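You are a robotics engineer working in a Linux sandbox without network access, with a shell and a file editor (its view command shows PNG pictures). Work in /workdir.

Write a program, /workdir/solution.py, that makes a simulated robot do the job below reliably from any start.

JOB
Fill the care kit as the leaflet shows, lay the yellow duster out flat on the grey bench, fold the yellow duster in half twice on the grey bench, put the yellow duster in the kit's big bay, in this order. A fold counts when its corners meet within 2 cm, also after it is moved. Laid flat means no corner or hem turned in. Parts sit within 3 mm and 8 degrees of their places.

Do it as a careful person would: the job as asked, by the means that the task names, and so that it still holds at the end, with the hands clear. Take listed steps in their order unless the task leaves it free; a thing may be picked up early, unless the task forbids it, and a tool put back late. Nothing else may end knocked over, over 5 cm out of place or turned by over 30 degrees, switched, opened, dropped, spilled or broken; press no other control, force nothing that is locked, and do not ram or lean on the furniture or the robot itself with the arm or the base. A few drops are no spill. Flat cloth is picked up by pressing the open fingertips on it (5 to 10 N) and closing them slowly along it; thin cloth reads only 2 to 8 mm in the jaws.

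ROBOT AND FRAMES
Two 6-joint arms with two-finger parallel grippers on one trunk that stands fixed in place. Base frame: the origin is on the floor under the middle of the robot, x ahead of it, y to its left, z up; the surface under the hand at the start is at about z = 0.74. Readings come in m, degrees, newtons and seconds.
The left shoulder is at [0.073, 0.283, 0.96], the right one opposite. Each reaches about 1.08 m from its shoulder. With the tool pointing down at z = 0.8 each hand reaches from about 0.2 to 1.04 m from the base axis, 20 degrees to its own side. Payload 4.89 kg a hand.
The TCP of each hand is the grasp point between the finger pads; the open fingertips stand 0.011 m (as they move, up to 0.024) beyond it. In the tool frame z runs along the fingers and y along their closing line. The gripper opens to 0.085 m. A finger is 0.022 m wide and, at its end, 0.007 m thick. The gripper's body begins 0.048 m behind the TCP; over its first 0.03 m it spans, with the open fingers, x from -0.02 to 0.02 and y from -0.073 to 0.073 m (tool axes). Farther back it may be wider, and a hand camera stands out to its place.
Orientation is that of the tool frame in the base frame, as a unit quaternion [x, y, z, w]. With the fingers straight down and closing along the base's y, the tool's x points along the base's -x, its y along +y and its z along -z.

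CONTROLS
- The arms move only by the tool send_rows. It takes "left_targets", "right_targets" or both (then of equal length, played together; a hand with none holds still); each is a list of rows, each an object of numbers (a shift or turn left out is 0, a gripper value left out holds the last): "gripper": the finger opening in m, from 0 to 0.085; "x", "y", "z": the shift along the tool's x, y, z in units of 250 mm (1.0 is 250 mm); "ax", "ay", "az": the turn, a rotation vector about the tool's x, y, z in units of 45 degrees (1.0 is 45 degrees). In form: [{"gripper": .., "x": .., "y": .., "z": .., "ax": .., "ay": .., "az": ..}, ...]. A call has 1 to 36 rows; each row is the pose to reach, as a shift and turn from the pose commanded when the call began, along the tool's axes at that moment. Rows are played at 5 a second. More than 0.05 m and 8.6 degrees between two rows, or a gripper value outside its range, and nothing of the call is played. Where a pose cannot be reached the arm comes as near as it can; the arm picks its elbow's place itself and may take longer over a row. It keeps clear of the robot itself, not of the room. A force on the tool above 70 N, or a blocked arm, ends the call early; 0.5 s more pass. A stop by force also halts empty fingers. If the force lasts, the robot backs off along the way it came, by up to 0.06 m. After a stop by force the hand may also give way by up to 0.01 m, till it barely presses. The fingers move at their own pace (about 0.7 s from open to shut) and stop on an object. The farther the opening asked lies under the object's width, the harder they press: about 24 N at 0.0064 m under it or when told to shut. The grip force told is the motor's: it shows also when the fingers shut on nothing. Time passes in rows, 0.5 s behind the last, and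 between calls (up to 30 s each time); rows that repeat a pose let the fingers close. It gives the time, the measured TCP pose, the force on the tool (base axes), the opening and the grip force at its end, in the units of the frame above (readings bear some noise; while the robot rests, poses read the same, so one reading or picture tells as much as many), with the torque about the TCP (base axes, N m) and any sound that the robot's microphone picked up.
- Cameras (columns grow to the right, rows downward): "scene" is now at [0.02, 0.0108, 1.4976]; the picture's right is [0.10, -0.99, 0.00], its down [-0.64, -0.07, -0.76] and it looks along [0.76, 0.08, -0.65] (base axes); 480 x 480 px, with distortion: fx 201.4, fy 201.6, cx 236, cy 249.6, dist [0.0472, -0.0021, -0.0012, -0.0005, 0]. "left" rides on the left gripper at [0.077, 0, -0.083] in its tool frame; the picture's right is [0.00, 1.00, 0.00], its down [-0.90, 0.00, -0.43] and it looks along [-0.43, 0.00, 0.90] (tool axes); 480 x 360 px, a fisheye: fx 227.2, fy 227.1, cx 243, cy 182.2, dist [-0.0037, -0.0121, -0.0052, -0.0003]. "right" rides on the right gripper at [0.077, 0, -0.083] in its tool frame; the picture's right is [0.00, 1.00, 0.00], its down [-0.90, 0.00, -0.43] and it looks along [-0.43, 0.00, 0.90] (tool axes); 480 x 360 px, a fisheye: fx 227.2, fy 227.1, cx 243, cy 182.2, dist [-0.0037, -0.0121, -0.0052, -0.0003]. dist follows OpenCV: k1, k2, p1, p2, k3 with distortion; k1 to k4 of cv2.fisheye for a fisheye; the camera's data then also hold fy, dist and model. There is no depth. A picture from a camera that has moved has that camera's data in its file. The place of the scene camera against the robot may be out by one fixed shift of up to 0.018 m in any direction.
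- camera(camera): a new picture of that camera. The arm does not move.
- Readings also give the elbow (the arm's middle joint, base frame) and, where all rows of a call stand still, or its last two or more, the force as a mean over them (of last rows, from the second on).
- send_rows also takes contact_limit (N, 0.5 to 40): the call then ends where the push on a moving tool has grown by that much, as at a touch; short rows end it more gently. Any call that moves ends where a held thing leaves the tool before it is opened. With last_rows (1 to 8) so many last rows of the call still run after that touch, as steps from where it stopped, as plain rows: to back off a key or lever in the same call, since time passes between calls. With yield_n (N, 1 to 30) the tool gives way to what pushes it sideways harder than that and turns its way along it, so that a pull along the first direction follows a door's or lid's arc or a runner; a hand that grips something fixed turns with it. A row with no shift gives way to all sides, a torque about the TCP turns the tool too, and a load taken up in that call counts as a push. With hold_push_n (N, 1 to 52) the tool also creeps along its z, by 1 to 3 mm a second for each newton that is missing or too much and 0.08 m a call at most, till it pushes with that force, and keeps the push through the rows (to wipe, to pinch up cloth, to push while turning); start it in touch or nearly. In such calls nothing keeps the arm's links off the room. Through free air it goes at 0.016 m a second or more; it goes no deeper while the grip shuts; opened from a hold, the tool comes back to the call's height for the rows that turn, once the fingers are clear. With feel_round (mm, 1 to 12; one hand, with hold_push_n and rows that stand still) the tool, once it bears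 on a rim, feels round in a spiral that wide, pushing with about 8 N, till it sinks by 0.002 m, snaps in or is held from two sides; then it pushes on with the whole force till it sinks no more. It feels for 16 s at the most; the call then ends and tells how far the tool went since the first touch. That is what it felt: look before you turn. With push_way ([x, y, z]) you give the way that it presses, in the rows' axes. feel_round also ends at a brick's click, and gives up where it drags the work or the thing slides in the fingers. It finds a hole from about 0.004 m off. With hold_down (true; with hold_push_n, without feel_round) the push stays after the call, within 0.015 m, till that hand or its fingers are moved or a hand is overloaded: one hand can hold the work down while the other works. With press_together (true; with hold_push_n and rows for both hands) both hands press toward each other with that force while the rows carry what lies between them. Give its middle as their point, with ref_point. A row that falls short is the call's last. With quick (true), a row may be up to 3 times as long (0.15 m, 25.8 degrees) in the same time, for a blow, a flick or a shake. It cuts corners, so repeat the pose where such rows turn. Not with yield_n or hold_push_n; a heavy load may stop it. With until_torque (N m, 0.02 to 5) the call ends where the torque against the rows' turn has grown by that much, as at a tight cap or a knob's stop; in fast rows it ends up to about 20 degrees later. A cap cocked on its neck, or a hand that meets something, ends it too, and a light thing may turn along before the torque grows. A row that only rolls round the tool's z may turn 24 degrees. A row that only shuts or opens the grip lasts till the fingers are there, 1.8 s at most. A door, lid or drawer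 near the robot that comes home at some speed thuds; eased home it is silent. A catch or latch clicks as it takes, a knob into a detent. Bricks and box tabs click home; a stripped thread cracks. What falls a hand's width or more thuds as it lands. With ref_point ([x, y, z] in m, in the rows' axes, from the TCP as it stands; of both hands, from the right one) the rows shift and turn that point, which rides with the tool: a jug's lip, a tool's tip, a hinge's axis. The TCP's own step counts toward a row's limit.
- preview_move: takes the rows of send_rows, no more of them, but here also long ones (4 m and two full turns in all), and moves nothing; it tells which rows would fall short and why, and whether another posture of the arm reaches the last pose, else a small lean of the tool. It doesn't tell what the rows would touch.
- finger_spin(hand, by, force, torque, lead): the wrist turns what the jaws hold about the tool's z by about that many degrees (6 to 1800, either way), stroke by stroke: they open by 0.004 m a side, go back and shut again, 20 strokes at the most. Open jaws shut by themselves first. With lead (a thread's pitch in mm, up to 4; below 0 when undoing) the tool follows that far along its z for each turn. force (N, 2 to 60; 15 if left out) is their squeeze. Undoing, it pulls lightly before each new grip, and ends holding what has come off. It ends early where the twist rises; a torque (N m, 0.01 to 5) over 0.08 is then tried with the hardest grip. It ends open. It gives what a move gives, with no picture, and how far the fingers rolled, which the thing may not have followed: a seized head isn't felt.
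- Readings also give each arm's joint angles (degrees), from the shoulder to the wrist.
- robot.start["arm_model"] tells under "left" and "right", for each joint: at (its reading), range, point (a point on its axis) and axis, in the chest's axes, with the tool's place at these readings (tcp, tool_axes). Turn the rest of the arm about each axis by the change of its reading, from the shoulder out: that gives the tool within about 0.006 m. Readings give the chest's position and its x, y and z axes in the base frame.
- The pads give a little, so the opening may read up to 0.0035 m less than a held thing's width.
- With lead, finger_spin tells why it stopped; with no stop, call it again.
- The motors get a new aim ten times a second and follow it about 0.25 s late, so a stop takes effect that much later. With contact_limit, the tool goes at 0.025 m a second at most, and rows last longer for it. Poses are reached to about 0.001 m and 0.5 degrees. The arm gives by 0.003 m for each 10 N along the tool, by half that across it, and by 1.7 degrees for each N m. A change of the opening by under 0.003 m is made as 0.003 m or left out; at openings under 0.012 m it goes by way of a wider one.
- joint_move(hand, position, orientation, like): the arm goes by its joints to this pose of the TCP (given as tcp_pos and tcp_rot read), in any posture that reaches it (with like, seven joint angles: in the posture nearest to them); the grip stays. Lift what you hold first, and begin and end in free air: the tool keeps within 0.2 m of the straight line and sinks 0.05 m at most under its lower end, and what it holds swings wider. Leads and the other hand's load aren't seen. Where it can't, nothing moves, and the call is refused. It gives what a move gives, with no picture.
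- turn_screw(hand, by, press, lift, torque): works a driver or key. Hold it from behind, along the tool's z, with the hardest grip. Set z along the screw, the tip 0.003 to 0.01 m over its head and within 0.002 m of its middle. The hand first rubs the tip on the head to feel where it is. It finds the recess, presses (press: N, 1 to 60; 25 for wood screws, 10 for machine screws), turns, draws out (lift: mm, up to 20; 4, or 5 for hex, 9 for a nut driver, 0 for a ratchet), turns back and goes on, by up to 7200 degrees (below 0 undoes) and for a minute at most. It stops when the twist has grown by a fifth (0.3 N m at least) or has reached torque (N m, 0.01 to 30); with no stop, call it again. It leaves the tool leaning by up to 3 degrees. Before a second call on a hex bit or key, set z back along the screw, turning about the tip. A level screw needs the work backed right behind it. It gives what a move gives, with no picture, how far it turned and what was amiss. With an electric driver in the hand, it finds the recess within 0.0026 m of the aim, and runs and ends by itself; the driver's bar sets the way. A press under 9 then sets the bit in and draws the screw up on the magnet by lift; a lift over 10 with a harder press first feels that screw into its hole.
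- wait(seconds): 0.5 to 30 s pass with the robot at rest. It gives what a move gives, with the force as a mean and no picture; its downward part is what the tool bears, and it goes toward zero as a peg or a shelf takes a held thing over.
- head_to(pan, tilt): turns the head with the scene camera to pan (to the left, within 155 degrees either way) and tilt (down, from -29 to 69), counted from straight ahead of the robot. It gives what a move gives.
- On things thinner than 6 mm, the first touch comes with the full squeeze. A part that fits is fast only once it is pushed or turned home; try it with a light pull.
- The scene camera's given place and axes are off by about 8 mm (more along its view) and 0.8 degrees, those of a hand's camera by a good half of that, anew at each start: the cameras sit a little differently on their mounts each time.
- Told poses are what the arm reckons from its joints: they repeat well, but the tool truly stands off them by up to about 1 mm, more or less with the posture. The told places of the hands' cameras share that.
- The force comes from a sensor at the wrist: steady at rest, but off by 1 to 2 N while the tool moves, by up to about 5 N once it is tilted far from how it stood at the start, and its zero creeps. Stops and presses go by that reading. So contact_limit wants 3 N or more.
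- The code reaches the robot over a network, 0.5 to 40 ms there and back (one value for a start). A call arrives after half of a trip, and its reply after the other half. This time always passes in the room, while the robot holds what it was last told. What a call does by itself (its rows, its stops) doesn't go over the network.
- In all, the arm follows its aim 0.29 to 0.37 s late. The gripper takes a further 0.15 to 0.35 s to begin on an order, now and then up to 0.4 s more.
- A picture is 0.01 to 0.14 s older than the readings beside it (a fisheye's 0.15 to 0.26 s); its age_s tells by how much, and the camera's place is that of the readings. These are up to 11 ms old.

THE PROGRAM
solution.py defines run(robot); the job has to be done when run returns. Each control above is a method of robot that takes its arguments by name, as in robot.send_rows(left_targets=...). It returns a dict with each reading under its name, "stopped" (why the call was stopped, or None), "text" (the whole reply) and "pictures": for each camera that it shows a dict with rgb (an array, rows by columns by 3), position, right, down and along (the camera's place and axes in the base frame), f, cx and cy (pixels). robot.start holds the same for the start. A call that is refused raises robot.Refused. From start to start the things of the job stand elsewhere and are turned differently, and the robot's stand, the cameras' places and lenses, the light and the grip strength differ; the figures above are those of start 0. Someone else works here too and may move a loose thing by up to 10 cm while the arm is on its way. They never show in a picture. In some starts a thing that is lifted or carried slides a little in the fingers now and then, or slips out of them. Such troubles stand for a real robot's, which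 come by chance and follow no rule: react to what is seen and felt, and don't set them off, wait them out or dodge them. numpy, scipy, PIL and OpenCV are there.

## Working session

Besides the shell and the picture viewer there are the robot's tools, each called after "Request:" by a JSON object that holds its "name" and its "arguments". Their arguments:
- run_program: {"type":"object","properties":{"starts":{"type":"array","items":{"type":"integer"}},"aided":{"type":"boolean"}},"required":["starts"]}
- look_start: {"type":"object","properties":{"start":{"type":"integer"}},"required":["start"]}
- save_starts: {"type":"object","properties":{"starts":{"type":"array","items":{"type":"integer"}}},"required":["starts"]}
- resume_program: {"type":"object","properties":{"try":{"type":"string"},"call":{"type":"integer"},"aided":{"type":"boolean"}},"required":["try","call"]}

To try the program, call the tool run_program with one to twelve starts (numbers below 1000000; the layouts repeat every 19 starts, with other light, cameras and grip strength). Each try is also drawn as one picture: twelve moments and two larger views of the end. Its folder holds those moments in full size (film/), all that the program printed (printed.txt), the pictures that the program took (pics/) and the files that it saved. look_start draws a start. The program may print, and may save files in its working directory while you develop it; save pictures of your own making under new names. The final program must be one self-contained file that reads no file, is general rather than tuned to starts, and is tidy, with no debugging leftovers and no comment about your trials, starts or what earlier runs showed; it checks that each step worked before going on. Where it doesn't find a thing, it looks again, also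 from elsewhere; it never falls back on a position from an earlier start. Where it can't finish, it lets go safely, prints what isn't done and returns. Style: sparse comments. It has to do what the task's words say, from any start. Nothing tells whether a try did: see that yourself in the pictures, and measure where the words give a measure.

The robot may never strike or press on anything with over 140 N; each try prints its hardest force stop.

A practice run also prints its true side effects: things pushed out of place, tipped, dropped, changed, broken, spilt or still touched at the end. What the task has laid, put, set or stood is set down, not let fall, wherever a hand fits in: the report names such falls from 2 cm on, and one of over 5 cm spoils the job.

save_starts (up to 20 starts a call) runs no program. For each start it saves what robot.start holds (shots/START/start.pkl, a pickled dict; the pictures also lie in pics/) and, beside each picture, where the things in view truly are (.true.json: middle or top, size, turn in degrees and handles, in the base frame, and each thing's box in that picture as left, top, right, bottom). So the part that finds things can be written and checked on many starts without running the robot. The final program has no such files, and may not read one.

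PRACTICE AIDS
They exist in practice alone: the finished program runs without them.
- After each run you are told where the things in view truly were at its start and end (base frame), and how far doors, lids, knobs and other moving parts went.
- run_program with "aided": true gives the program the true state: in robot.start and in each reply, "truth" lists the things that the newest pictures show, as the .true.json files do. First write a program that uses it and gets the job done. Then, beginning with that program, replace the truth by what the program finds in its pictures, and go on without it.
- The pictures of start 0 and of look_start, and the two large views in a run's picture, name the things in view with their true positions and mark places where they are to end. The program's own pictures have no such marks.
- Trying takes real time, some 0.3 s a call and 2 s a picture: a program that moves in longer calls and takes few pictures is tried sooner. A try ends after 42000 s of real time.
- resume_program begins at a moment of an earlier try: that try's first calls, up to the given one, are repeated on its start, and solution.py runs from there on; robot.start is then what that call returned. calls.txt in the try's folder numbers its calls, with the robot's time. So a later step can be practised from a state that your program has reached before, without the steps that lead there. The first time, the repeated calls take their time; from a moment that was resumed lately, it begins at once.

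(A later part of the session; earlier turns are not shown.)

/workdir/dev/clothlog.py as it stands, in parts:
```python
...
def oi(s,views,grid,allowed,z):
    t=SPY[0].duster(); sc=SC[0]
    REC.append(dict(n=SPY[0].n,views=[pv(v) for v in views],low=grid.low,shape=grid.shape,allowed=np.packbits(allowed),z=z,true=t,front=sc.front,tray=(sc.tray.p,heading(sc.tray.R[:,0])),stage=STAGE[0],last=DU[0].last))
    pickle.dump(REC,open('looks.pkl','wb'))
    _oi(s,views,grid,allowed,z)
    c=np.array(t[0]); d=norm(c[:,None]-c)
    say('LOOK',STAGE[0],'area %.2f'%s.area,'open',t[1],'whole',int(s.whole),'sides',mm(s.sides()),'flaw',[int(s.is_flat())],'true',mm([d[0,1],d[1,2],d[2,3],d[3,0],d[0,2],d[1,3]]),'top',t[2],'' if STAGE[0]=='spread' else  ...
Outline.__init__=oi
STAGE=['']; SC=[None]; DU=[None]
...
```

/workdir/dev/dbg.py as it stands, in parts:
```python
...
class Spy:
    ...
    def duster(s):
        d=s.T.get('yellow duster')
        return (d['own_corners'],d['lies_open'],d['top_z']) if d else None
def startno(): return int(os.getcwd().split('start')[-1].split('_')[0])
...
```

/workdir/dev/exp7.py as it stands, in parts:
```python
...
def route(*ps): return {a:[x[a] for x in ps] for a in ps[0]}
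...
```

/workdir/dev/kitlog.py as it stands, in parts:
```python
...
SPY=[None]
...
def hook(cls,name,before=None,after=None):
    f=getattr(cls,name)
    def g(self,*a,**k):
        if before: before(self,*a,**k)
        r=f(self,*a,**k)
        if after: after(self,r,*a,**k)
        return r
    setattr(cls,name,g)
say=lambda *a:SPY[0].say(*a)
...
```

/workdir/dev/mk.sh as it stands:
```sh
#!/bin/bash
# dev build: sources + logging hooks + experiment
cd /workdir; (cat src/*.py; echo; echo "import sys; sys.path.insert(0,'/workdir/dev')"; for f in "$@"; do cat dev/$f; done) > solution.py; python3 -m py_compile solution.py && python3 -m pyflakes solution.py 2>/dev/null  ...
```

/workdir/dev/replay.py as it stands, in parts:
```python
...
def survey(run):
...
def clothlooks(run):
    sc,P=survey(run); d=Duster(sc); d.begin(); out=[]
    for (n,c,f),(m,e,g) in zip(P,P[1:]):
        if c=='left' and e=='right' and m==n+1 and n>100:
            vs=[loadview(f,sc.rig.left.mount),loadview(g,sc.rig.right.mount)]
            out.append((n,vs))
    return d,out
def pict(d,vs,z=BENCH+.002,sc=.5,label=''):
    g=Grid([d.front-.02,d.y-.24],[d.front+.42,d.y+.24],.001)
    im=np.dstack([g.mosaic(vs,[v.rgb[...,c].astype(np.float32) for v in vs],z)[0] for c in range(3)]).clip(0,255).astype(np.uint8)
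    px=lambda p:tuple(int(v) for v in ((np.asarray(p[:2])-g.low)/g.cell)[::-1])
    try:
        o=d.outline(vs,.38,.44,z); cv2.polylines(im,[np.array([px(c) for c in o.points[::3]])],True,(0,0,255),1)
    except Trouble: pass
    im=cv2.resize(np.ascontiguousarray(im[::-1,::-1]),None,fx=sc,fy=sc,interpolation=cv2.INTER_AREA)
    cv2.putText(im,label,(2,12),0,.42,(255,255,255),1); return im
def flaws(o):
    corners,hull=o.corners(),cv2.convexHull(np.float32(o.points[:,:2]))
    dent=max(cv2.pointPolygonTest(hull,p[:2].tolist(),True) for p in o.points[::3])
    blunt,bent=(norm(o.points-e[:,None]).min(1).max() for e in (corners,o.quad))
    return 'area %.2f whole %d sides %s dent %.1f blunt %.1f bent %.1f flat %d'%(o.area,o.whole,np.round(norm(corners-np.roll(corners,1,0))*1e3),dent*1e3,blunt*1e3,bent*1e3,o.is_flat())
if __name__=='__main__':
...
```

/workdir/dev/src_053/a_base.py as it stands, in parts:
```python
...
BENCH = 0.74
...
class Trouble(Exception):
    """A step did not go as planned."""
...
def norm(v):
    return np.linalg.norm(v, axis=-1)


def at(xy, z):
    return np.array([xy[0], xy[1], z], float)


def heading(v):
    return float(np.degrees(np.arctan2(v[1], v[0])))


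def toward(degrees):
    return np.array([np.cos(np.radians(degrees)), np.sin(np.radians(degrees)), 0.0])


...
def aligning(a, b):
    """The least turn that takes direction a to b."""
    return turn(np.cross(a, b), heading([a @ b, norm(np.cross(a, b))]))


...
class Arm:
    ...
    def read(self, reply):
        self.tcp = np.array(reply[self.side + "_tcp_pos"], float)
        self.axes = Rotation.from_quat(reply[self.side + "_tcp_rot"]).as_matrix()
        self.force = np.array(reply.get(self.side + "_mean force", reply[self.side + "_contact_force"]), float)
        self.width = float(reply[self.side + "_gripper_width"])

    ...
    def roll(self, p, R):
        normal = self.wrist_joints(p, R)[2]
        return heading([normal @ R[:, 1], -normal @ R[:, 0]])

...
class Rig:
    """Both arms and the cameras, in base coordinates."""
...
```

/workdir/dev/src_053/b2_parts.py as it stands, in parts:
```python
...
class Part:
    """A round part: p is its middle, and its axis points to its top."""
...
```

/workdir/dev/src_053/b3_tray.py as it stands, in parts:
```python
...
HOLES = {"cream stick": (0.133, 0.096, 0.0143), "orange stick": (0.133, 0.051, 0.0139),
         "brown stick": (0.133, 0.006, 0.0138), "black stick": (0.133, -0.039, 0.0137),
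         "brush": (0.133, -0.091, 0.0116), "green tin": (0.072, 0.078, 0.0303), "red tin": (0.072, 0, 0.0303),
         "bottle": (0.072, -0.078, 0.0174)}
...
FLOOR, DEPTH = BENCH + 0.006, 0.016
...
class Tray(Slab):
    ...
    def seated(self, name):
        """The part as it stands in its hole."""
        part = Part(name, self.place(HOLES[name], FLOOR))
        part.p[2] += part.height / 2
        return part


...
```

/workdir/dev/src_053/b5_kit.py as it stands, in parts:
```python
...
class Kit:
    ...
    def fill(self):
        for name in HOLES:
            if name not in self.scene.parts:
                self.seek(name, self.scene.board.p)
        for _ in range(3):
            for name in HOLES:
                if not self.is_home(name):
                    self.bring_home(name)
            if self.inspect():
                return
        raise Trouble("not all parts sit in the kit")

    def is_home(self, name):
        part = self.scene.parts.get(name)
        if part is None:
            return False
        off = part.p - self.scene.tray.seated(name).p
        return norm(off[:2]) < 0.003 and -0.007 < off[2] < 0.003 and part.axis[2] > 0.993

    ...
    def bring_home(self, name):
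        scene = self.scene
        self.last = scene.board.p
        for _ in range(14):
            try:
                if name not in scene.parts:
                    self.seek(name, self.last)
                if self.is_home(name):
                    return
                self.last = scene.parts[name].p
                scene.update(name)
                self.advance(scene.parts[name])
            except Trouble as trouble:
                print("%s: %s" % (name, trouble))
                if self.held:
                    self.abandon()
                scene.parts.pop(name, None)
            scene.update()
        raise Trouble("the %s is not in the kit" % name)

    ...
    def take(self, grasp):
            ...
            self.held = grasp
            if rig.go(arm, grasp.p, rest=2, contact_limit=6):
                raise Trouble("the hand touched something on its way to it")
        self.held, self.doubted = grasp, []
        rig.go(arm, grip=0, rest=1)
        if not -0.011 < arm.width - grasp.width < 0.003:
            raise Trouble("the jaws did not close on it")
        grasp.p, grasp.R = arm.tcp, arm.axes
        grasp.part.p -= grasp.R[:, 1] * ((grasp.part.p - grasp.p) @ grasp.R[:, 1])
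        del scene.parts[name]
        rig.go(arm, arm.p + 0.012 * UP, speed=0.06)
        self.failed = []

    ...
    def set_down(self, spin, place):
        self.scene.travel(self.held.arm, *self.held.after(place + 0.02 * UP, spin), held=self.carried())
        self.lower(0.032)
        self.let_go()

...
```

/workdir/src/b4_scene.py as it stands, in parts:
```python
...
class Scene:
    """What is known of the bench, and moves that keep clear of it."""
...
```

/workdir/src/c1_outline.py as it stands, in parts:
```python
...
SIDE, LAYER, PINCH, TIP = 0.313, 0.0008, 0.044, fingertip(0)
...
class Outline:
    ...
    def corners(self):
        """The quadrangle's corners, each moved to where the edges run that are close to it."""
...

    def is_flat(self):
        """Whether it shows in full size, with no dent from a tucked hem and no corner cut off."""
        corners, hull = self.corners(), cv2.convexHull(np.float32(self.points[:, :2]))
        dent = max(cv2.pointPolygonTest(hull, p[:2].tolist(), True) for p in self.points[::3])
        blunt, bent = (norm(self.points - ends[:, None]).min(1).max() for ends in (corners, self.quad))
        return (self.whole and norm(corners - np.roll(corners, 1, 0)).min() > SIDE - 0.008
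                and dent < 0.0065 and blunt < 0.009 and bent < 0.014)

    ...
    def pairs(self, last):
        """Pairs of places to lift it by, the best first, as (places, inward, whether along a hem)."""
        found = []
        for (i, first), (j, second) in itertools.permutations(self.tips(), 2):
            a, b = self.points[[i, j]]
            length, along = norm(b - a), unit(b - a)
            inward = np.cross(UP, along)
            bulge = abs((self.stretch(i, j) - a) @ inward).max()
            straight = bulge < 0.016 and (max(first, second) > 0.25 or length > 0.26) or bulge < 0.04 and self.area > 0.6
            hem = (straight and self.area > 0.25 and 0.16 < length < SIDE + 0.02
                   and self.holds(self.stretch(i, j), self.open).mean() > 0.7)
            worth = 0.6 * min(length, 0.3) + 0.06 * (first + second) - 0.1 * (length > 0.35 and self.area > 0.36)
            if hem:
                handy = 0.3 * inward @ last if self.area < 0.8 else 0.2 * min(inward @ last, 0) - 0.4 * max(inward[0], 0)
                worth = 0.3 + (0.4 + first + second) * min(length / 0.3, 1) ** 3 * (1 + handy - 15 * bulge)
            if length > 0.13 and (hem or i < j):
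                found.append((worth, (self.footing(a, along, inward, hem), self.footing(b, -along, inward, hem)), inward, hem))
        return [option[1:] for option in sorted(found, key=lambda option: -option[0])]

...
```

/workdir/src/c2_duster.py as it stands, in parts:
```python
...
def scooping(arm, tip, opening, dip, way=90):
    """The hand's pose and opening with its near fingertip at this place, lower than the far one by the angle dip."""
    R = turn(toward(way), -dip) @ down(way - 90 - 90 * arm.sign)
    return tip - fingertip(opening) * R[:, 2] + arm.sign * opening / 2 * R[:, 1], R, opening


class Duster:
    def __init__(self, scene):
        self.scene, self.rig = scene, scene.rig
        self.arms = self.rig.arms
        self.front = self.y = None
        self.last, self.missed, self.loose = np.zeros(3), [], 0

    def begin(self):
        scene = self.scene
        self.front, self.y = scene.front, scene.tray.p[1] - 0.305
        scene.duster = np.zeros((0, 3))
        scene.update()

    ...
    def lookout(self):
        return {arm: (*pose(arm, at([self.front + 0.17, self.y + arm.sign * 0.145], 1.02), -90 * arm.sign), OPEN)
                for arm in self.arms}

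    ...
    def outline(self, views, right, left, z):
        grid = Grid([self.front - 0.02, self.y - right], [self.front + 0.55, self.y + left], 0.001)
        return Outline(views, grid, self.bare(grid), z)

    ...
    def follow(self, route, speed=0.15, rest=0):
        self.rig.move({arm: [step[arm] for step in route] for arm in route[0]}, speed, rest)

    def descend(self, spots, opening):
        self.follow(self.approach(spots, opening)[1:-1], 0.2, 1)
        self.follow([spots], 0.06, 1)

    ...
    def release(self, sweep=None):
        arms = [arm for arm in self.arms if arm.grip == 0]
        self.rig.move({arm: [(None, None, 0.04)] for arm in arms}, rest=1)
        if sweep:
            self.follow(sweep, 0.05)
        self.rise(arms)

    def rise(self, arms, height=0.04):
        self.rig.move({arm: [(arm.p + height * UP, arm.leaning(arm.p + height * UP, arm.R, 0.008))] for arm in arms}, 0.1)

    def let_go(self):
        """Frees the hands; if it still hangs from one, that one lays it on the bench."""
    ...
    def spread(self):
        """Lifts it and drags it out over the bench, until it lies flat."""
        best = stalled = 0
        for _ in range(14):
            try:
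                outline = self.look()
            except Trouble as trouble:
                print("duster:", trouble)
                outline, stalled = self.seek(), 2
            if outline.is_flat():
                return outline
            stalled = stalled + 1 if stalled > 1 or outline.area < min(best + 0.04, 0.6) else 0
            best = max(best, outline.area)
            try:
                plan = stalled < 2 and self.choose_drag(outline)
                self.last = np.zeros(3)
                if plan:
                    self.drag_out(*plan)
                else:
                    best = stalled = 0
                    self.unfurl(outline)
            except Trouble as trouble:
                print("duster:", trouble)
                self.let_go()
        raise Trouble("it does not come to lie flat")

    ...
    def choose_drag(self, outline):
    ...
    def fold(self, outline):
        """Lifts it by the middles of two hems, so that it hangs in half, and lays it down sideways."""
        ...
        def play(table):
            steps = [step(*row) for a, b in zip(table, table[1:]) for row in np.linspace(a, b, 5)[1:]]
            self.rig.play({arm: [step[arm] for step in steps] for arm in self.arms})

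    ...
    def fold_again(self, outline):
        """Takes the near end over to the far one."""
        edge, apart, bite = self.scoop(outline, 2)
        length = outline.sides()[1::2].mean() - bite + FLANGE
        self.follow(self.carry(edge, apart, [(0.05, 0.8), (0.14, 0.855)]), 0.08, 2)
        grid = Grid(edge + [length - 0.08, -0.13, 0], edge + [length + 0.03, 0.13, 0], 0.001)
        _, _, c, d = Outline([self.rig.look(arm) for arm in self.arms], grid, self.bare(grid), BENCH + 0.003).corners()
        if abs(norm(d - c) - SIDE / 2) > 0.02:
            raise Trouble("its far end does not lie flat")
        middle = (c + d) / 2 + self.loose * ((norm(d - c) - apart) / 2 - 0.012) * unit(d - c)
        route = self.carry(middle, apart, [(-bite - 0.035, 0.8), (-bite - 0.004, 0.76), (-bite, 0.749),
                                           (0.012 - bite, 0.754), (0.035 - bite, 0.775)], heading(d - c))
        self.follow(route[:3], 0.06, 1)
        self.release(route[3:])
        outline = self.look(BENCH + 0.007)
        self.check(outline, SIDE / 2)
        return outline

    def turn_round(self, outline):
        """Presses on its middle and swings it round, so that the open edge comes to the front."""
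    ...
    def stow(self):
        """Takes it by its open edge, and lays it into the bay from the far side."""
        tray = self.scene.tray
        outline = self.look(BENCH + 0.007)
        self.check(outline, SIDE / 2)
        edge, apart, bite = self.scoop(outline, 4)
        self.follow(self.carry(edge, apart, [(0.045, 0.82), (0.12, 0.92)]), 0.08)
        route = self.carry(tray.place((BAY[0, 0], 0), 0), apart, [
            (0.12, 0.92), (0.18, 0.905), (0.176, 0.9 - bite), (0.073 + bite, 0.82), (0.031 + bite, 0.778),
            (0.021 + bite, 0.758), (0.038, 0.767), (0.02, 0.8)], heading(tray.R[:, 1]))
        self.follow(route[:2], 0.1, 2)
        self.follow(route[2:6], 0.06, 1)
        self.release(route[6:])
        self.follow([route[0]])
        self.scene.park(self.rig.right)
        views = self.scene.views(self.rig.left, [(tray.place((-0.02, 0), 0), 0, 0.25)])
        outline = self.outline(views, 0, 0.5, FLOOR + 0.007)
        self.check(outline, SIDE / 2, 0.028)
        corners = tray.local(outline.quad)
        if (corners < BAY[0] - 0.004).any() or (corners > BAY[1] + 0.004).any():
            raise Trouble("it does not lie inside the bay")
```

View /workdir/dev/a.png

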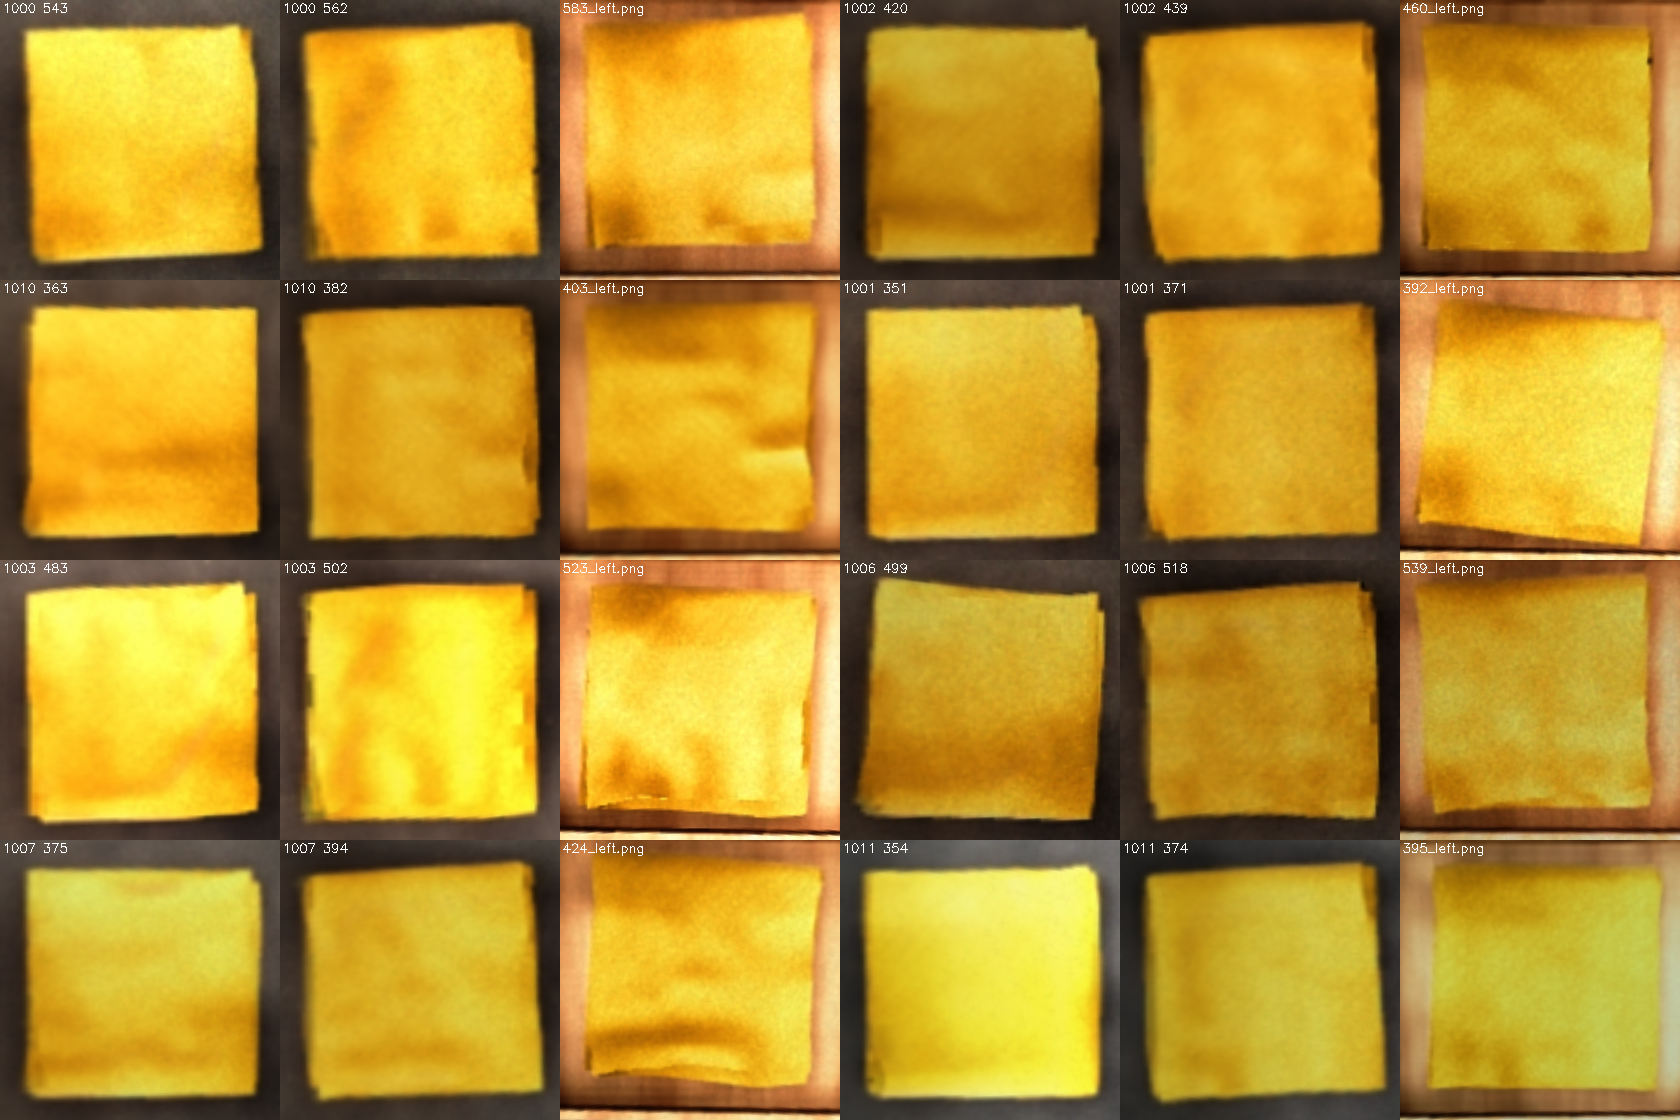

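```bash
cd /workdir/dev && python3 replay.py 7 0.48 059_start1003:2_10 059_start1000:2_8 059_start1008:8_12 059_start1006:9_11 059_start1002:6_8 059_start1009:3 >/dev/null
```

```text
Traceback (most recent call last):
  File "/workdir/dev/replay.py", line 50, in <module>
    tile(ims,int(sys.argv[1]))
    ~~~~^^^^^^^^^^^^^^^^^^^^^^
  File "/workdir/dev/off.py", line 32, in tile
    cv2.imwrite(out,np.vstack([np.hstack(ims[i:i+cols]) for i in range(0,len(ims),cols)])[...,::-1])
                               ~~~~~~~~~^^^^^^^^^^^^^^^
ValueError: all the input array dimensions except for the concatenation axis must match exactly, but along dimension 0, the array at index 0 has size 211 and the array at index 2 has size 212
```

View /workdir/dev/a.png

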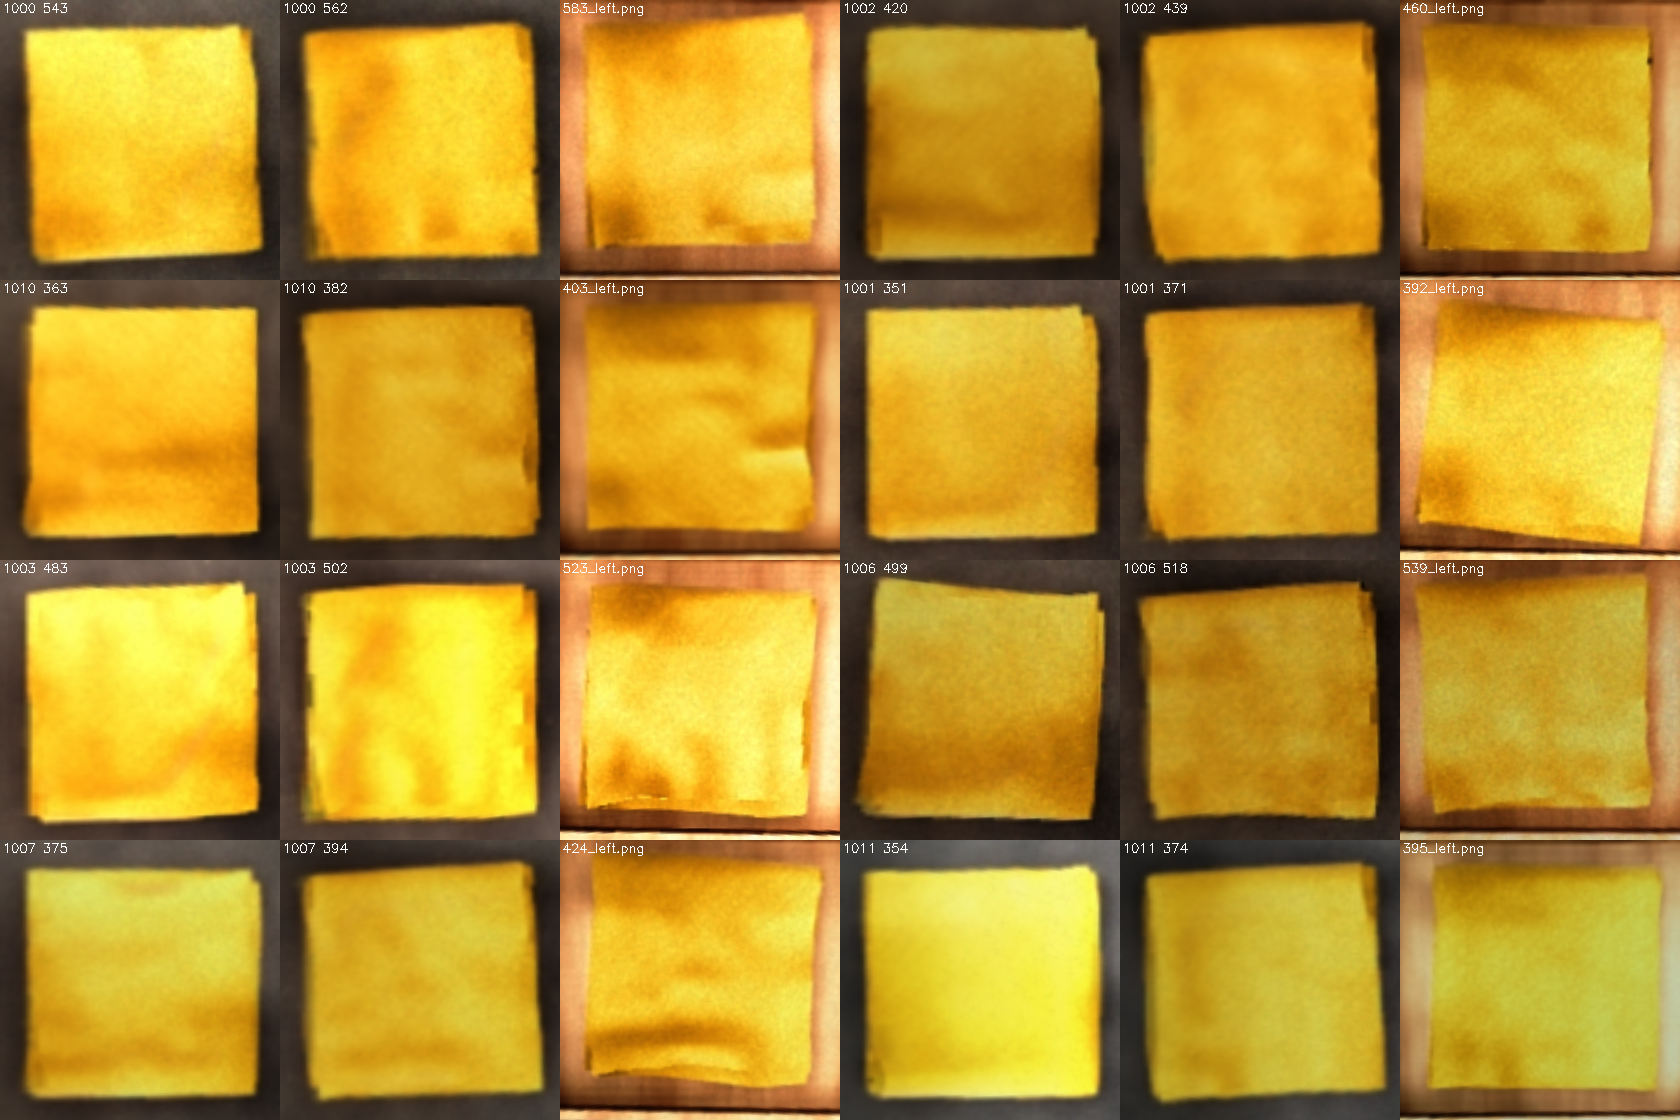

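```bash
cd /workdir/dev && sed -i 's/g=Grid(\[d.front-.02,d.y-.24\],\[d.front+.42,d.y+.24\],.001)/g=Grid([d.front-.02,d.y-.24],[d.front+.4195,d.y+.2395],.001)/' replay.py && python3 replay.py 7 0.48 059_start1003:2_10 059_start1000:2_8 059_start1008:8_12 059_start1006:9_11 059_start1002:6_8 059_start1009:3 >/dev/null
```

```text
(no output)
```

View /workdir/dev/a.png

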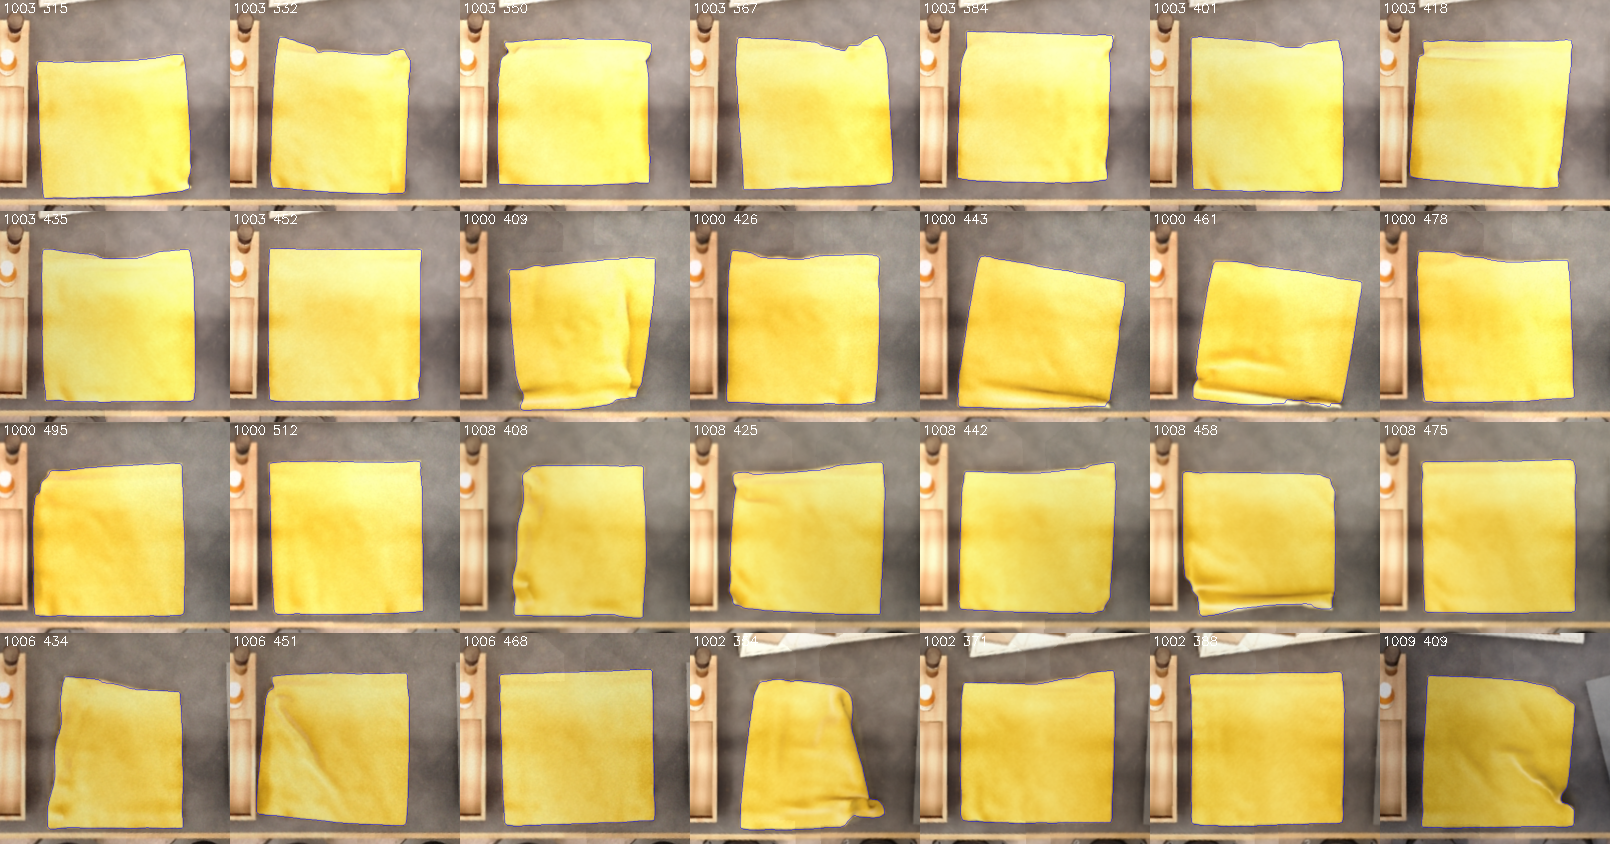

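```bash
cd /workdir/dev && cat > t10.py <<'E'
from replay import *
for a in sys.argv[1:]:
    run,_,ks=a.partition(':'); d,L=clothlooks(run); lo,hi=map(int,ks.split('_')); d.last=toward(0)
    for k in range(lo,hi+1):
        n,vs=L[k]; o=d.outline(vs,.38,.44,BENCH+.002)
        for arm,(p,R,g) in d.lookout().items(): arm.p,arm.R,arm.grip=p,R,g
        prs=o.pairs(d.last); plan=d.choose_drag(o)
        name=lambda i,h:('' if h else '~')+('near','right','far','left')[int(round(heading(i)/90))%4]
        ch=None
        if plan:
            sp=[p+R[:,2]*.02 for p,R in plan[0].values()]; m=np.mean(sp,0)
            ch=min(range(len(prs)),key=lambda j:norm((np.mean(prs[j][0],0)-m)[:2])); d.last=toward(0 if plan[-1] else 180)
        print(run[-4:],n,'%.2f'%o.area,[name(i,h) for _,i,h in prs[:5]],'->',ch,plan and ('away' if plan[-1] else 'toward'))
E
python3 t10.py 059_start1003:2_9 059_start1000:2_7 059_start1008:8_11 059_start1004:26_31 059_start1004:44_55
```

```text
1003 315 0.90 ['left', 'far', 'right', 'near', '~far'] -> 0 away
1003 332 0.85 ['left', 'right', 'near', 'far', '~far'] -> 0 away
1003 350 0.96 ['right', 'left', 'near', 'far', '~far'] -> 0 away
1003 367 0.98 ['left', 'right', 'near', 'far', '~far'] -> 0 away
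1003 384 0.98 ['right', 'far', 'left', 'near', '~far'] -> 0 away
1003 401 1.01 ['left', 'right', 'far', 'near', '~far'] -> 0 away
1003 418 0.96 ['right', 'far', 'left', 'near', '~far'] -> 0 away
1003 435 0.99 ['left', 'right', 'far', 'near', '~far'] -> 0 away
1000 409 0.86 ['far', 'left', 'right', 'near', '~far'] -> 0 away
1000 426 0.99 ['left', 'far', 'right', 'near', '~far'] -> 0 toward
1000 443 0.95 ['left', 'far', 'near', 'right', '~far'] -> 0 toward
1000 461 0.90 ['far', 'left', 'right', 'near', '~far'] -> 0 away
1000 478 0.97 ['right', 'left', 'far', 'near', '~far'] -> 0 away
1000 495 0.99 ['right', 'far', 'near', 'left', '~far'] -> 0 away
1008 408 0.85 ['right', 'left', 'near', 'far', '~far'] -> 0 away
1008 425 0.96 ['right', 'far', 'near', 'left', '~far'] -> 0 away
1008 442 0.96 ['left', 'far', 'right', 'near', '~far'] -> 0 toward
1008 458 0.89 ['far', 'left', 'right', 'near', '~far'] -> 0 away
1004 758 1.00 ['far', 'left', 'right', 'near', '~far'] -> 0 away
1004 775 0.99 ['far', 'right', 'left', 'near', '~far'] -> 0 away
1004 792 0.94 ['far', 'right', 'left', 'near', '~far'] -> 0 away
1004 809 0.93 ['far', 'left', 'right', 'near', '~far'] -> 0 away
1004 825 0.93 ['far', 'left', 'right', 'near', '~far'] -> 0 away
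1004 842 0.96 ['left', 'right', 'far', 'near', '~far'] -> 0 away
1004 1056 1.00 ['far', 'right', 'left', 'near', '~far'] -> 0 away
1004 1072 0.99 ['far', 'left', 'right', 'near', '~far'] -> 0 away
1004 1089 1.03 ['far', 'left', 'right', 'near', '~far'] -> 0 away
1004 1105 0.97 ['left', 'far', 'right', 'near', '~far'] -> 0 away
1004 1121 0.93 ['right', 'far', 'left', 'near', '~far'] -> 0 away
1004 1138 0.91 ['left', 'far', 'right', 'near', '~far'] -> 0 away
1004 1154 0.81 ['far', 'right', 'near', 'left', '~far'] -> 0 away
1004 1170 0.78 ['near', 'far', 'near', 'right', 'left'] -> 0 toward
1004 1186 0.90 ['far', 'right', 'left', 'near', '~far'] -> 0 away
1004 1203 0.87 ['far', 'left', 'right', 'near', '~far'] -> 0 away
1004 1219 0.82 ['far', 'right', 'left', 'near', '~far'] -> 0 away
1004 1235 0.79 ['near', 'left', 'far', 'right', '~far'] -> 0 toward
```

```bash
cd /workdir && python3 - <<'E'
def sub(f,a,b):
    s=open(f).read(); assert s.count(a)==1,(f,a,s.count(a)); open(f,'w').write(s.replace(a,b))
k='src/b5_kit.py'
sub(k,'''            if plan:
                self.take(plan[0])
                return self.set_down(*plan[1:])
        self.failed = []''','''            if plan:
                grasp, spin, place = plan
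                self.take(grasp)
                return self.set_down(spin @ aligning(grasp.part.axis, part.axis), place)
        self.failed = []''')
sub(k,'''        grasp.part.p -= grasp.R[:, 1] * ((grasp.part.p - grasp.p) @ grasp.R[:, 1])
''','''        squared = np.eye(3) - np.outer(grasp.R[:, 1], grasp.R[:, 1])
        grasp.part = Part(name, grasp.p + squared @ (grasp.part.p - grasp.p), squared @ grasp.part.axis)
''')
sub(k,'''        raise Trouble("the %s is not in the kit" % name)''','''        if not self.is_home(name):
            raise Trouble("the %s is not in the kit" % name)''')
o='src/c1_outline.py'
sub(o,'''                handy = 0.3 * inward @ last if self.area < 0.8 else 0.2 * min(inward @ last, 0) - 0.4 * max(inward[0], 0)
                worth = 0.3 + (0.4 + first + second) * min(length / 0.3, 1) ** 3 * (1 + handy - 15 * bulge)
''','''                handy = 0.3 * inward @ last if self.area < 0.8 else 0.2 * min(inward @ last, 0) - 0.4 * max(inward[0], 0)
                worth = 0.3 + (0.4 + first + second) * min(length / 0.3, 1) ** 3 * (1 + handy - 15 * bulge)
            if hem and self.area > 0.92 and length > 0.27:
                worth = 4 + inward[1] + abs(inward[1]) * 1.5 - 0.3 * inward[0] + length
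''')
sub(o,'''    def is_flat(self):
        """Whether it shows in full size, with no dent from a tucked hem and no corner cut off."""''','''    def is_flat(self, creases):
        """Whether it shows in full size, with no hem tucked in and no corner more cut off than creases explain."""''')
sub(o,'''        return (self.whole and norm(corners - np.roll(corners, 1, 0)).min() > SIDE - 0.008
                and dent < 0.0065 and blunt < 0.009 and bent < 0.014)''','''        return (self.whole and norm(corners - np.roll(corners, 1, 0)).min() > SIDE - 0.008 - creases
                and dent < 0.0065 + creases / 2 and blunt < 0.009 + creases / 2 and bent < 0.014 + creases)''')
d='src/c2_duster.py'
sub(d,'''            if outline.is_flat():
                return outline
''','''            if outline.is_flat(np.interp(self.drags, [3, 9], [0, 0.005])):
                return outline
            self.drags += outline.area > 0.92
''')
sub(d,'self.last, self.missed, self.loose = np.zeros(3), [], 0','self.last, self.missed, self.loose, self.drags = np.zeros(3), [], 0, 0')
sub(d,'''    def rise(self, arms, height=0.04):''','''    def slip_off(self, route):
        """Opens the jaws while going on, so that the finger on the top layer does not push that back."""
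        steps = (0, 0.012), (1 / 3, 0.024), (2 / 3, 0.036), (1, 0.036), (1, 0.036)
        self.rig.play({arm: [(arm.p + s * (p - arm.p), R, grip) for s, grip in steps] for arm, (p, R) in route[0].items()})
        self.follow(route[1:], 0.05)
        self.rise(self.arms)

    def rise(self, arms, height=0.04):''')
sub(d,'''                                           (0.012 - bite, 0.754), (0.035 - bite, 0.775)], heading(d - c))
        self.follow(route[:3], 0.06, 1)
        self.release(route[3:])''','''                                           (0.021 - bite, 0.752), (0.045 - bite, 0.765)], heading(d - c))
        self.follow(route[:3], 0.06, 1)
        self.slip_off(route[3:])''')
sub(d,'''(0.073 + bite, 0.82), (0.031 + bite, 0.778),
            (0.021 + bite, 0.758), (0.038, 0.767), (0.02, 0.8)], heading(tray.R[:, 1]))
        self.follow(route[:2], 0.1, 2)
        self.follow(route[2:6], 0.06, 1)
        self.release(route[6:])''','''(0.075 + bite, 0.82), (0.033 + bite, 0.778),
            (0.023 + bite, 0.758), (0.002 + bite, 0.765), (0.01, 0.78)], heading(tray.R[:, 1]))
        self.follow(route[:2], 0.1, 2)
        self.follow(route[2:6], 0.06, 1)
        self.slip_off(route[6:])''')
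E
sed -i 's/s.is_flat()/s.is_flat(0)/' dev/clothlog.py; sed -i 's/o.is_flat()/o.is_flat(0)/' dev/replay.py
cd dev; python3 t10.py 059_start1003:4_9 059_start1000:3_7 059_start1008:9_11 059_start1004:12_14; cat sn.py fs.py
```

```text
1003 350 0.96 ['right', 'left', 'far', 'near', '~far'] -> 0 away
1003 367 0.98 ['right', 'left', 'far', 'near', '~far'] -> 0 away
1003 384 0.98 ['right', 'left', 'far', 'near', '~far'] -> 0 away
1003 401 1.01 ['right', 'left', 'far', 'near', '~far'] -> 0 away
1003 418 0.96 ['right', 'left', 'far', 'near', '~far'] -> 0 away
1003 435 0.99 ['right', 'left', 'far', 'near', '~far'] -> 0 away
1000 426 0.99 ['right', 'left', 'far', 'near', '~far'] -> 0 away
1000 443 0.95 ['far', 'left', 'near', 'right', '~far'] -> 0 away
1000 461 0.90 ['far', 'left', 'right', 'near', '~far'] -> 0 away
1000 478 0.97 ['right', 'left', 'far', 'near', '~far'] -> 0 away
1000 495 0.99 ['right', 'left', 'far', 'near', '~far'] -> 0 away
1008 425 0.96 ['right', 'far', 'near', 'left', '~far'] -> 0 away
1008 442 0.96 ['right', 'left', 'far', 'near', '~far'] -> 0 away
1008 458 0.89 ['left', 'far', 'right', 'near', '~far'] -> 0 toward
1004 524 1.01 ['right', 'left', 'left', 'far', 'near'] -> 0 away
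1004 541 1.02 ['right', 'left', 'far', 'near', '~far'] -> 0 away
1004 559 1.01 ['right', 'left', 'far', 'near', '~far'] -> 0 away
import sys,glob,re,numpy as np
for d in sorted(glob.glob(f'/workdir/runs/{sys.argv[1]}_start*'),key=lambda d:int(d.split('start')[1])):
    if sys.argv[2:] and d.split('start')[1] not in sys.argv[2:]: continue
    print(d.split('start')[1]); L=open(d+'/log.txt').read().split('\n')
    for i,l in enumerate(L):
        m=re.search(r'SNAP (\S+) (\[\[.*?\]\]) \(.*?\) (\[.*?\]) (\[\[.*\]\])',l)
        if m:
            C,w,H=(np.array(eval(x)) for x in m.groups()[1:]); k=np.argmin(abs(H[:,1]-C[:,1].mean())); sg=1-2*k
            print('   %-8s'%m[1],'LR'[k],(w*1e4).astype(int).tolist(),((C-H[k])*[1,sg,1]).tolist())
import sys,glob,re,numpy as np,itertools
# fold summary: per stage, true largest pair distance and measured sides
for d in sorted(glob.glob(f'/workdir/runs/{sys.argv[1]}_start*'),key=lambda d:int(d.split('start')[1])):
    L=open(d+'/log.txt').read().split('\n'); print(d.split('start')[1]); prev=None
    for i,l in enumerate(L):
        if 'LOOK' in l:
            st=l.split('LOOK ')[1].split()[0]; sides=eval(re.search(r'sides (\[.*?\])',l)[1]); tr=eval(re.search(r'true (\[.*?\])',l)[1]); fl=eval(re.search(r'flaw (\[.*?\])',l)[1])
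            if st=='spread': prev='   flat sides %s flaw %s true %s top %s'%([round(s) for s in sides],fl,[round(t) for t in tr],l.split()[-1]); continue
            if prev: print(prev); prev=None
            if min(sides)<100 and 'whole 0' in l and st=='fold_again': continue
            C,Q=(np.array(eval(x)) for x in re.match(r'\s*CORNERS (.*) quad (.*)',L[i+1]).groups())
            if st=='fold':
                ps=[(a,b) for a,b in itertools.combinations(range(4),2) if np.linalg.norm(C[a]-C[b])<100]
                x=[(C[a]-C[b]).tolist()+[int(C[b][2])] for a,b in ps]; e=sorted(tr)[:2]
            else: x=(C-np.r_[np.round(C[:,:2].mean(0)).astype(int),740]).tolist(); e=max(tr)
            print('   %-10s'%st,e,'sides',[round(s) for s in sides],'flaw',[round(f) for f in fl],x,'' if 'whole 1' in l else 'w')
        elif 'CHECK' in l or 'FAILED' in l: print('     ',l.split('] ')[1][:90])
```

```bash
cd /workdir && python3 - <<'E'
def sub(f,a,b):
    s=open(f).read(); assert s.count(a)==1,(f,a,s.count(a)); open(f,'w').write(s.replace(a,b))
sub('src/c1_outline.py','''                worth = 4 + inward[1] + abs(inward[1]) * 1.5 - 0.3 * inward[0] + length
''','''                # Always the right-hand hem: each comes in its turn, and none is creased over and over.
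                worth = length + np.interp(heading(inward), [-180, -90, 0, 90], [4.3, 4.5, 3.7, 6.5], period=360)
''')
E
cat > dev/snaphooks.py <<'E'
NS=[0]
def snap(tag,cams=('left','right')):
    spy=SPY[0]; ims=[]
    for c in cams:
        rgb=np.asarray(spy.camera(camera=c)['pictures'][c]['rgb']); ims.append(rgb[::-1,::-1] if c!='scene' else rgb[60:420])
    t=spy.duster(); c=np.array(t[0]); say('SNAP',tag,np.round(c*1000).astype(int).tolist(),t[1:],[a.width for a in DU[0].arms],[np.round((a.tcp+TIP*a.axes[:,2])*1000).astype(int).tolist() for a in DU[0].arms])
    im=np.ascontiguousarray(np.vstack(ims)[...,::-1]); cv2.putText(im,tag,(115,50),0,.6,(0,255,0),2); cv2.imwrite('snap%02d.png'%NS[0],im); NS[0]+=1
hook(Duster,'scoop',after=lambda s,r,*o:snap('scooped'))
hook(Duster,'slip_off',before=lambda s,*a:snap('laid'),after=lambda s,*a:snap('freed'))
E
cat > dev/exp26.py <<'E'
OUT=[None]
hook(Duster,'check',before=lambda s,o,*a:OUT.__setitem__(0,o))
def stroke(d):
    o=OUT[0]; a,b,c,e=o.corners(); arm=d.rig.left; way=heading(a-b)
    t=np.array(SPY[0].duster()[0]).mean(0); corner,sg=(a,-1) if norm(a-t)<norm(b-t) else (b,1)
    say('loose',d.loose,'corner',sg)
    tip=at(corner+sg*.014*toward(way)+.026*toward(way-90),FLOOR+.012)
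    spots={arm:scooping(arm,tip,.06,0,way)[:2]}
    d.descend(spots,.06); p=arm.p
    steps=[(0,.06)]*6+[(k*.002,.06+k*.004) for k in range(1,6)]+[(.01,.08)]*2
    d.rig.play({arm:[(p-s*toward(way-90),arm.R,g) for s,g in steps]},hold_push_n=4)
    d.rise([arm]); snap('stroked',('left',))
@quiet
def run(robot):
    spy=SPY[0]=Spy(robot); rig=Rig(spy); scene=Scene(rig); scene.survey()
    scene.parts={n:scene.tray.seated(n) for n in HOLES}
    d=Duster(scene); ck=d.check; d.begin()
    def check(*a):
        try: ck(*a)
        except Trouble as t: say('CHECK FAILS',t)
    d.check=check
    if startno()%3==0:
        def old(route):
            snap('laid'); k=STAGE[0]=='stow'
            legs=[(-.013,.009),(-.031,.042)] if k else [(.012,.005),(.035,.026)]
            d.release([{a:(a.p+[x,0,z],a.R) for a in d.arms} for x,z in legs]); snap('freedA')
        d.slip_off=old
    try: d.turn_round(d.fold_again(d.fold(d.spread()))); d.stow(); say('ALL DONE'); stroke(d)
    except Trouble as t:
        say('FAILED',t); d.let_go()
E
dev/mk.sh kitlog.py clothlog.py snaphooks.py exp26.py
```

```text
(no output)
```

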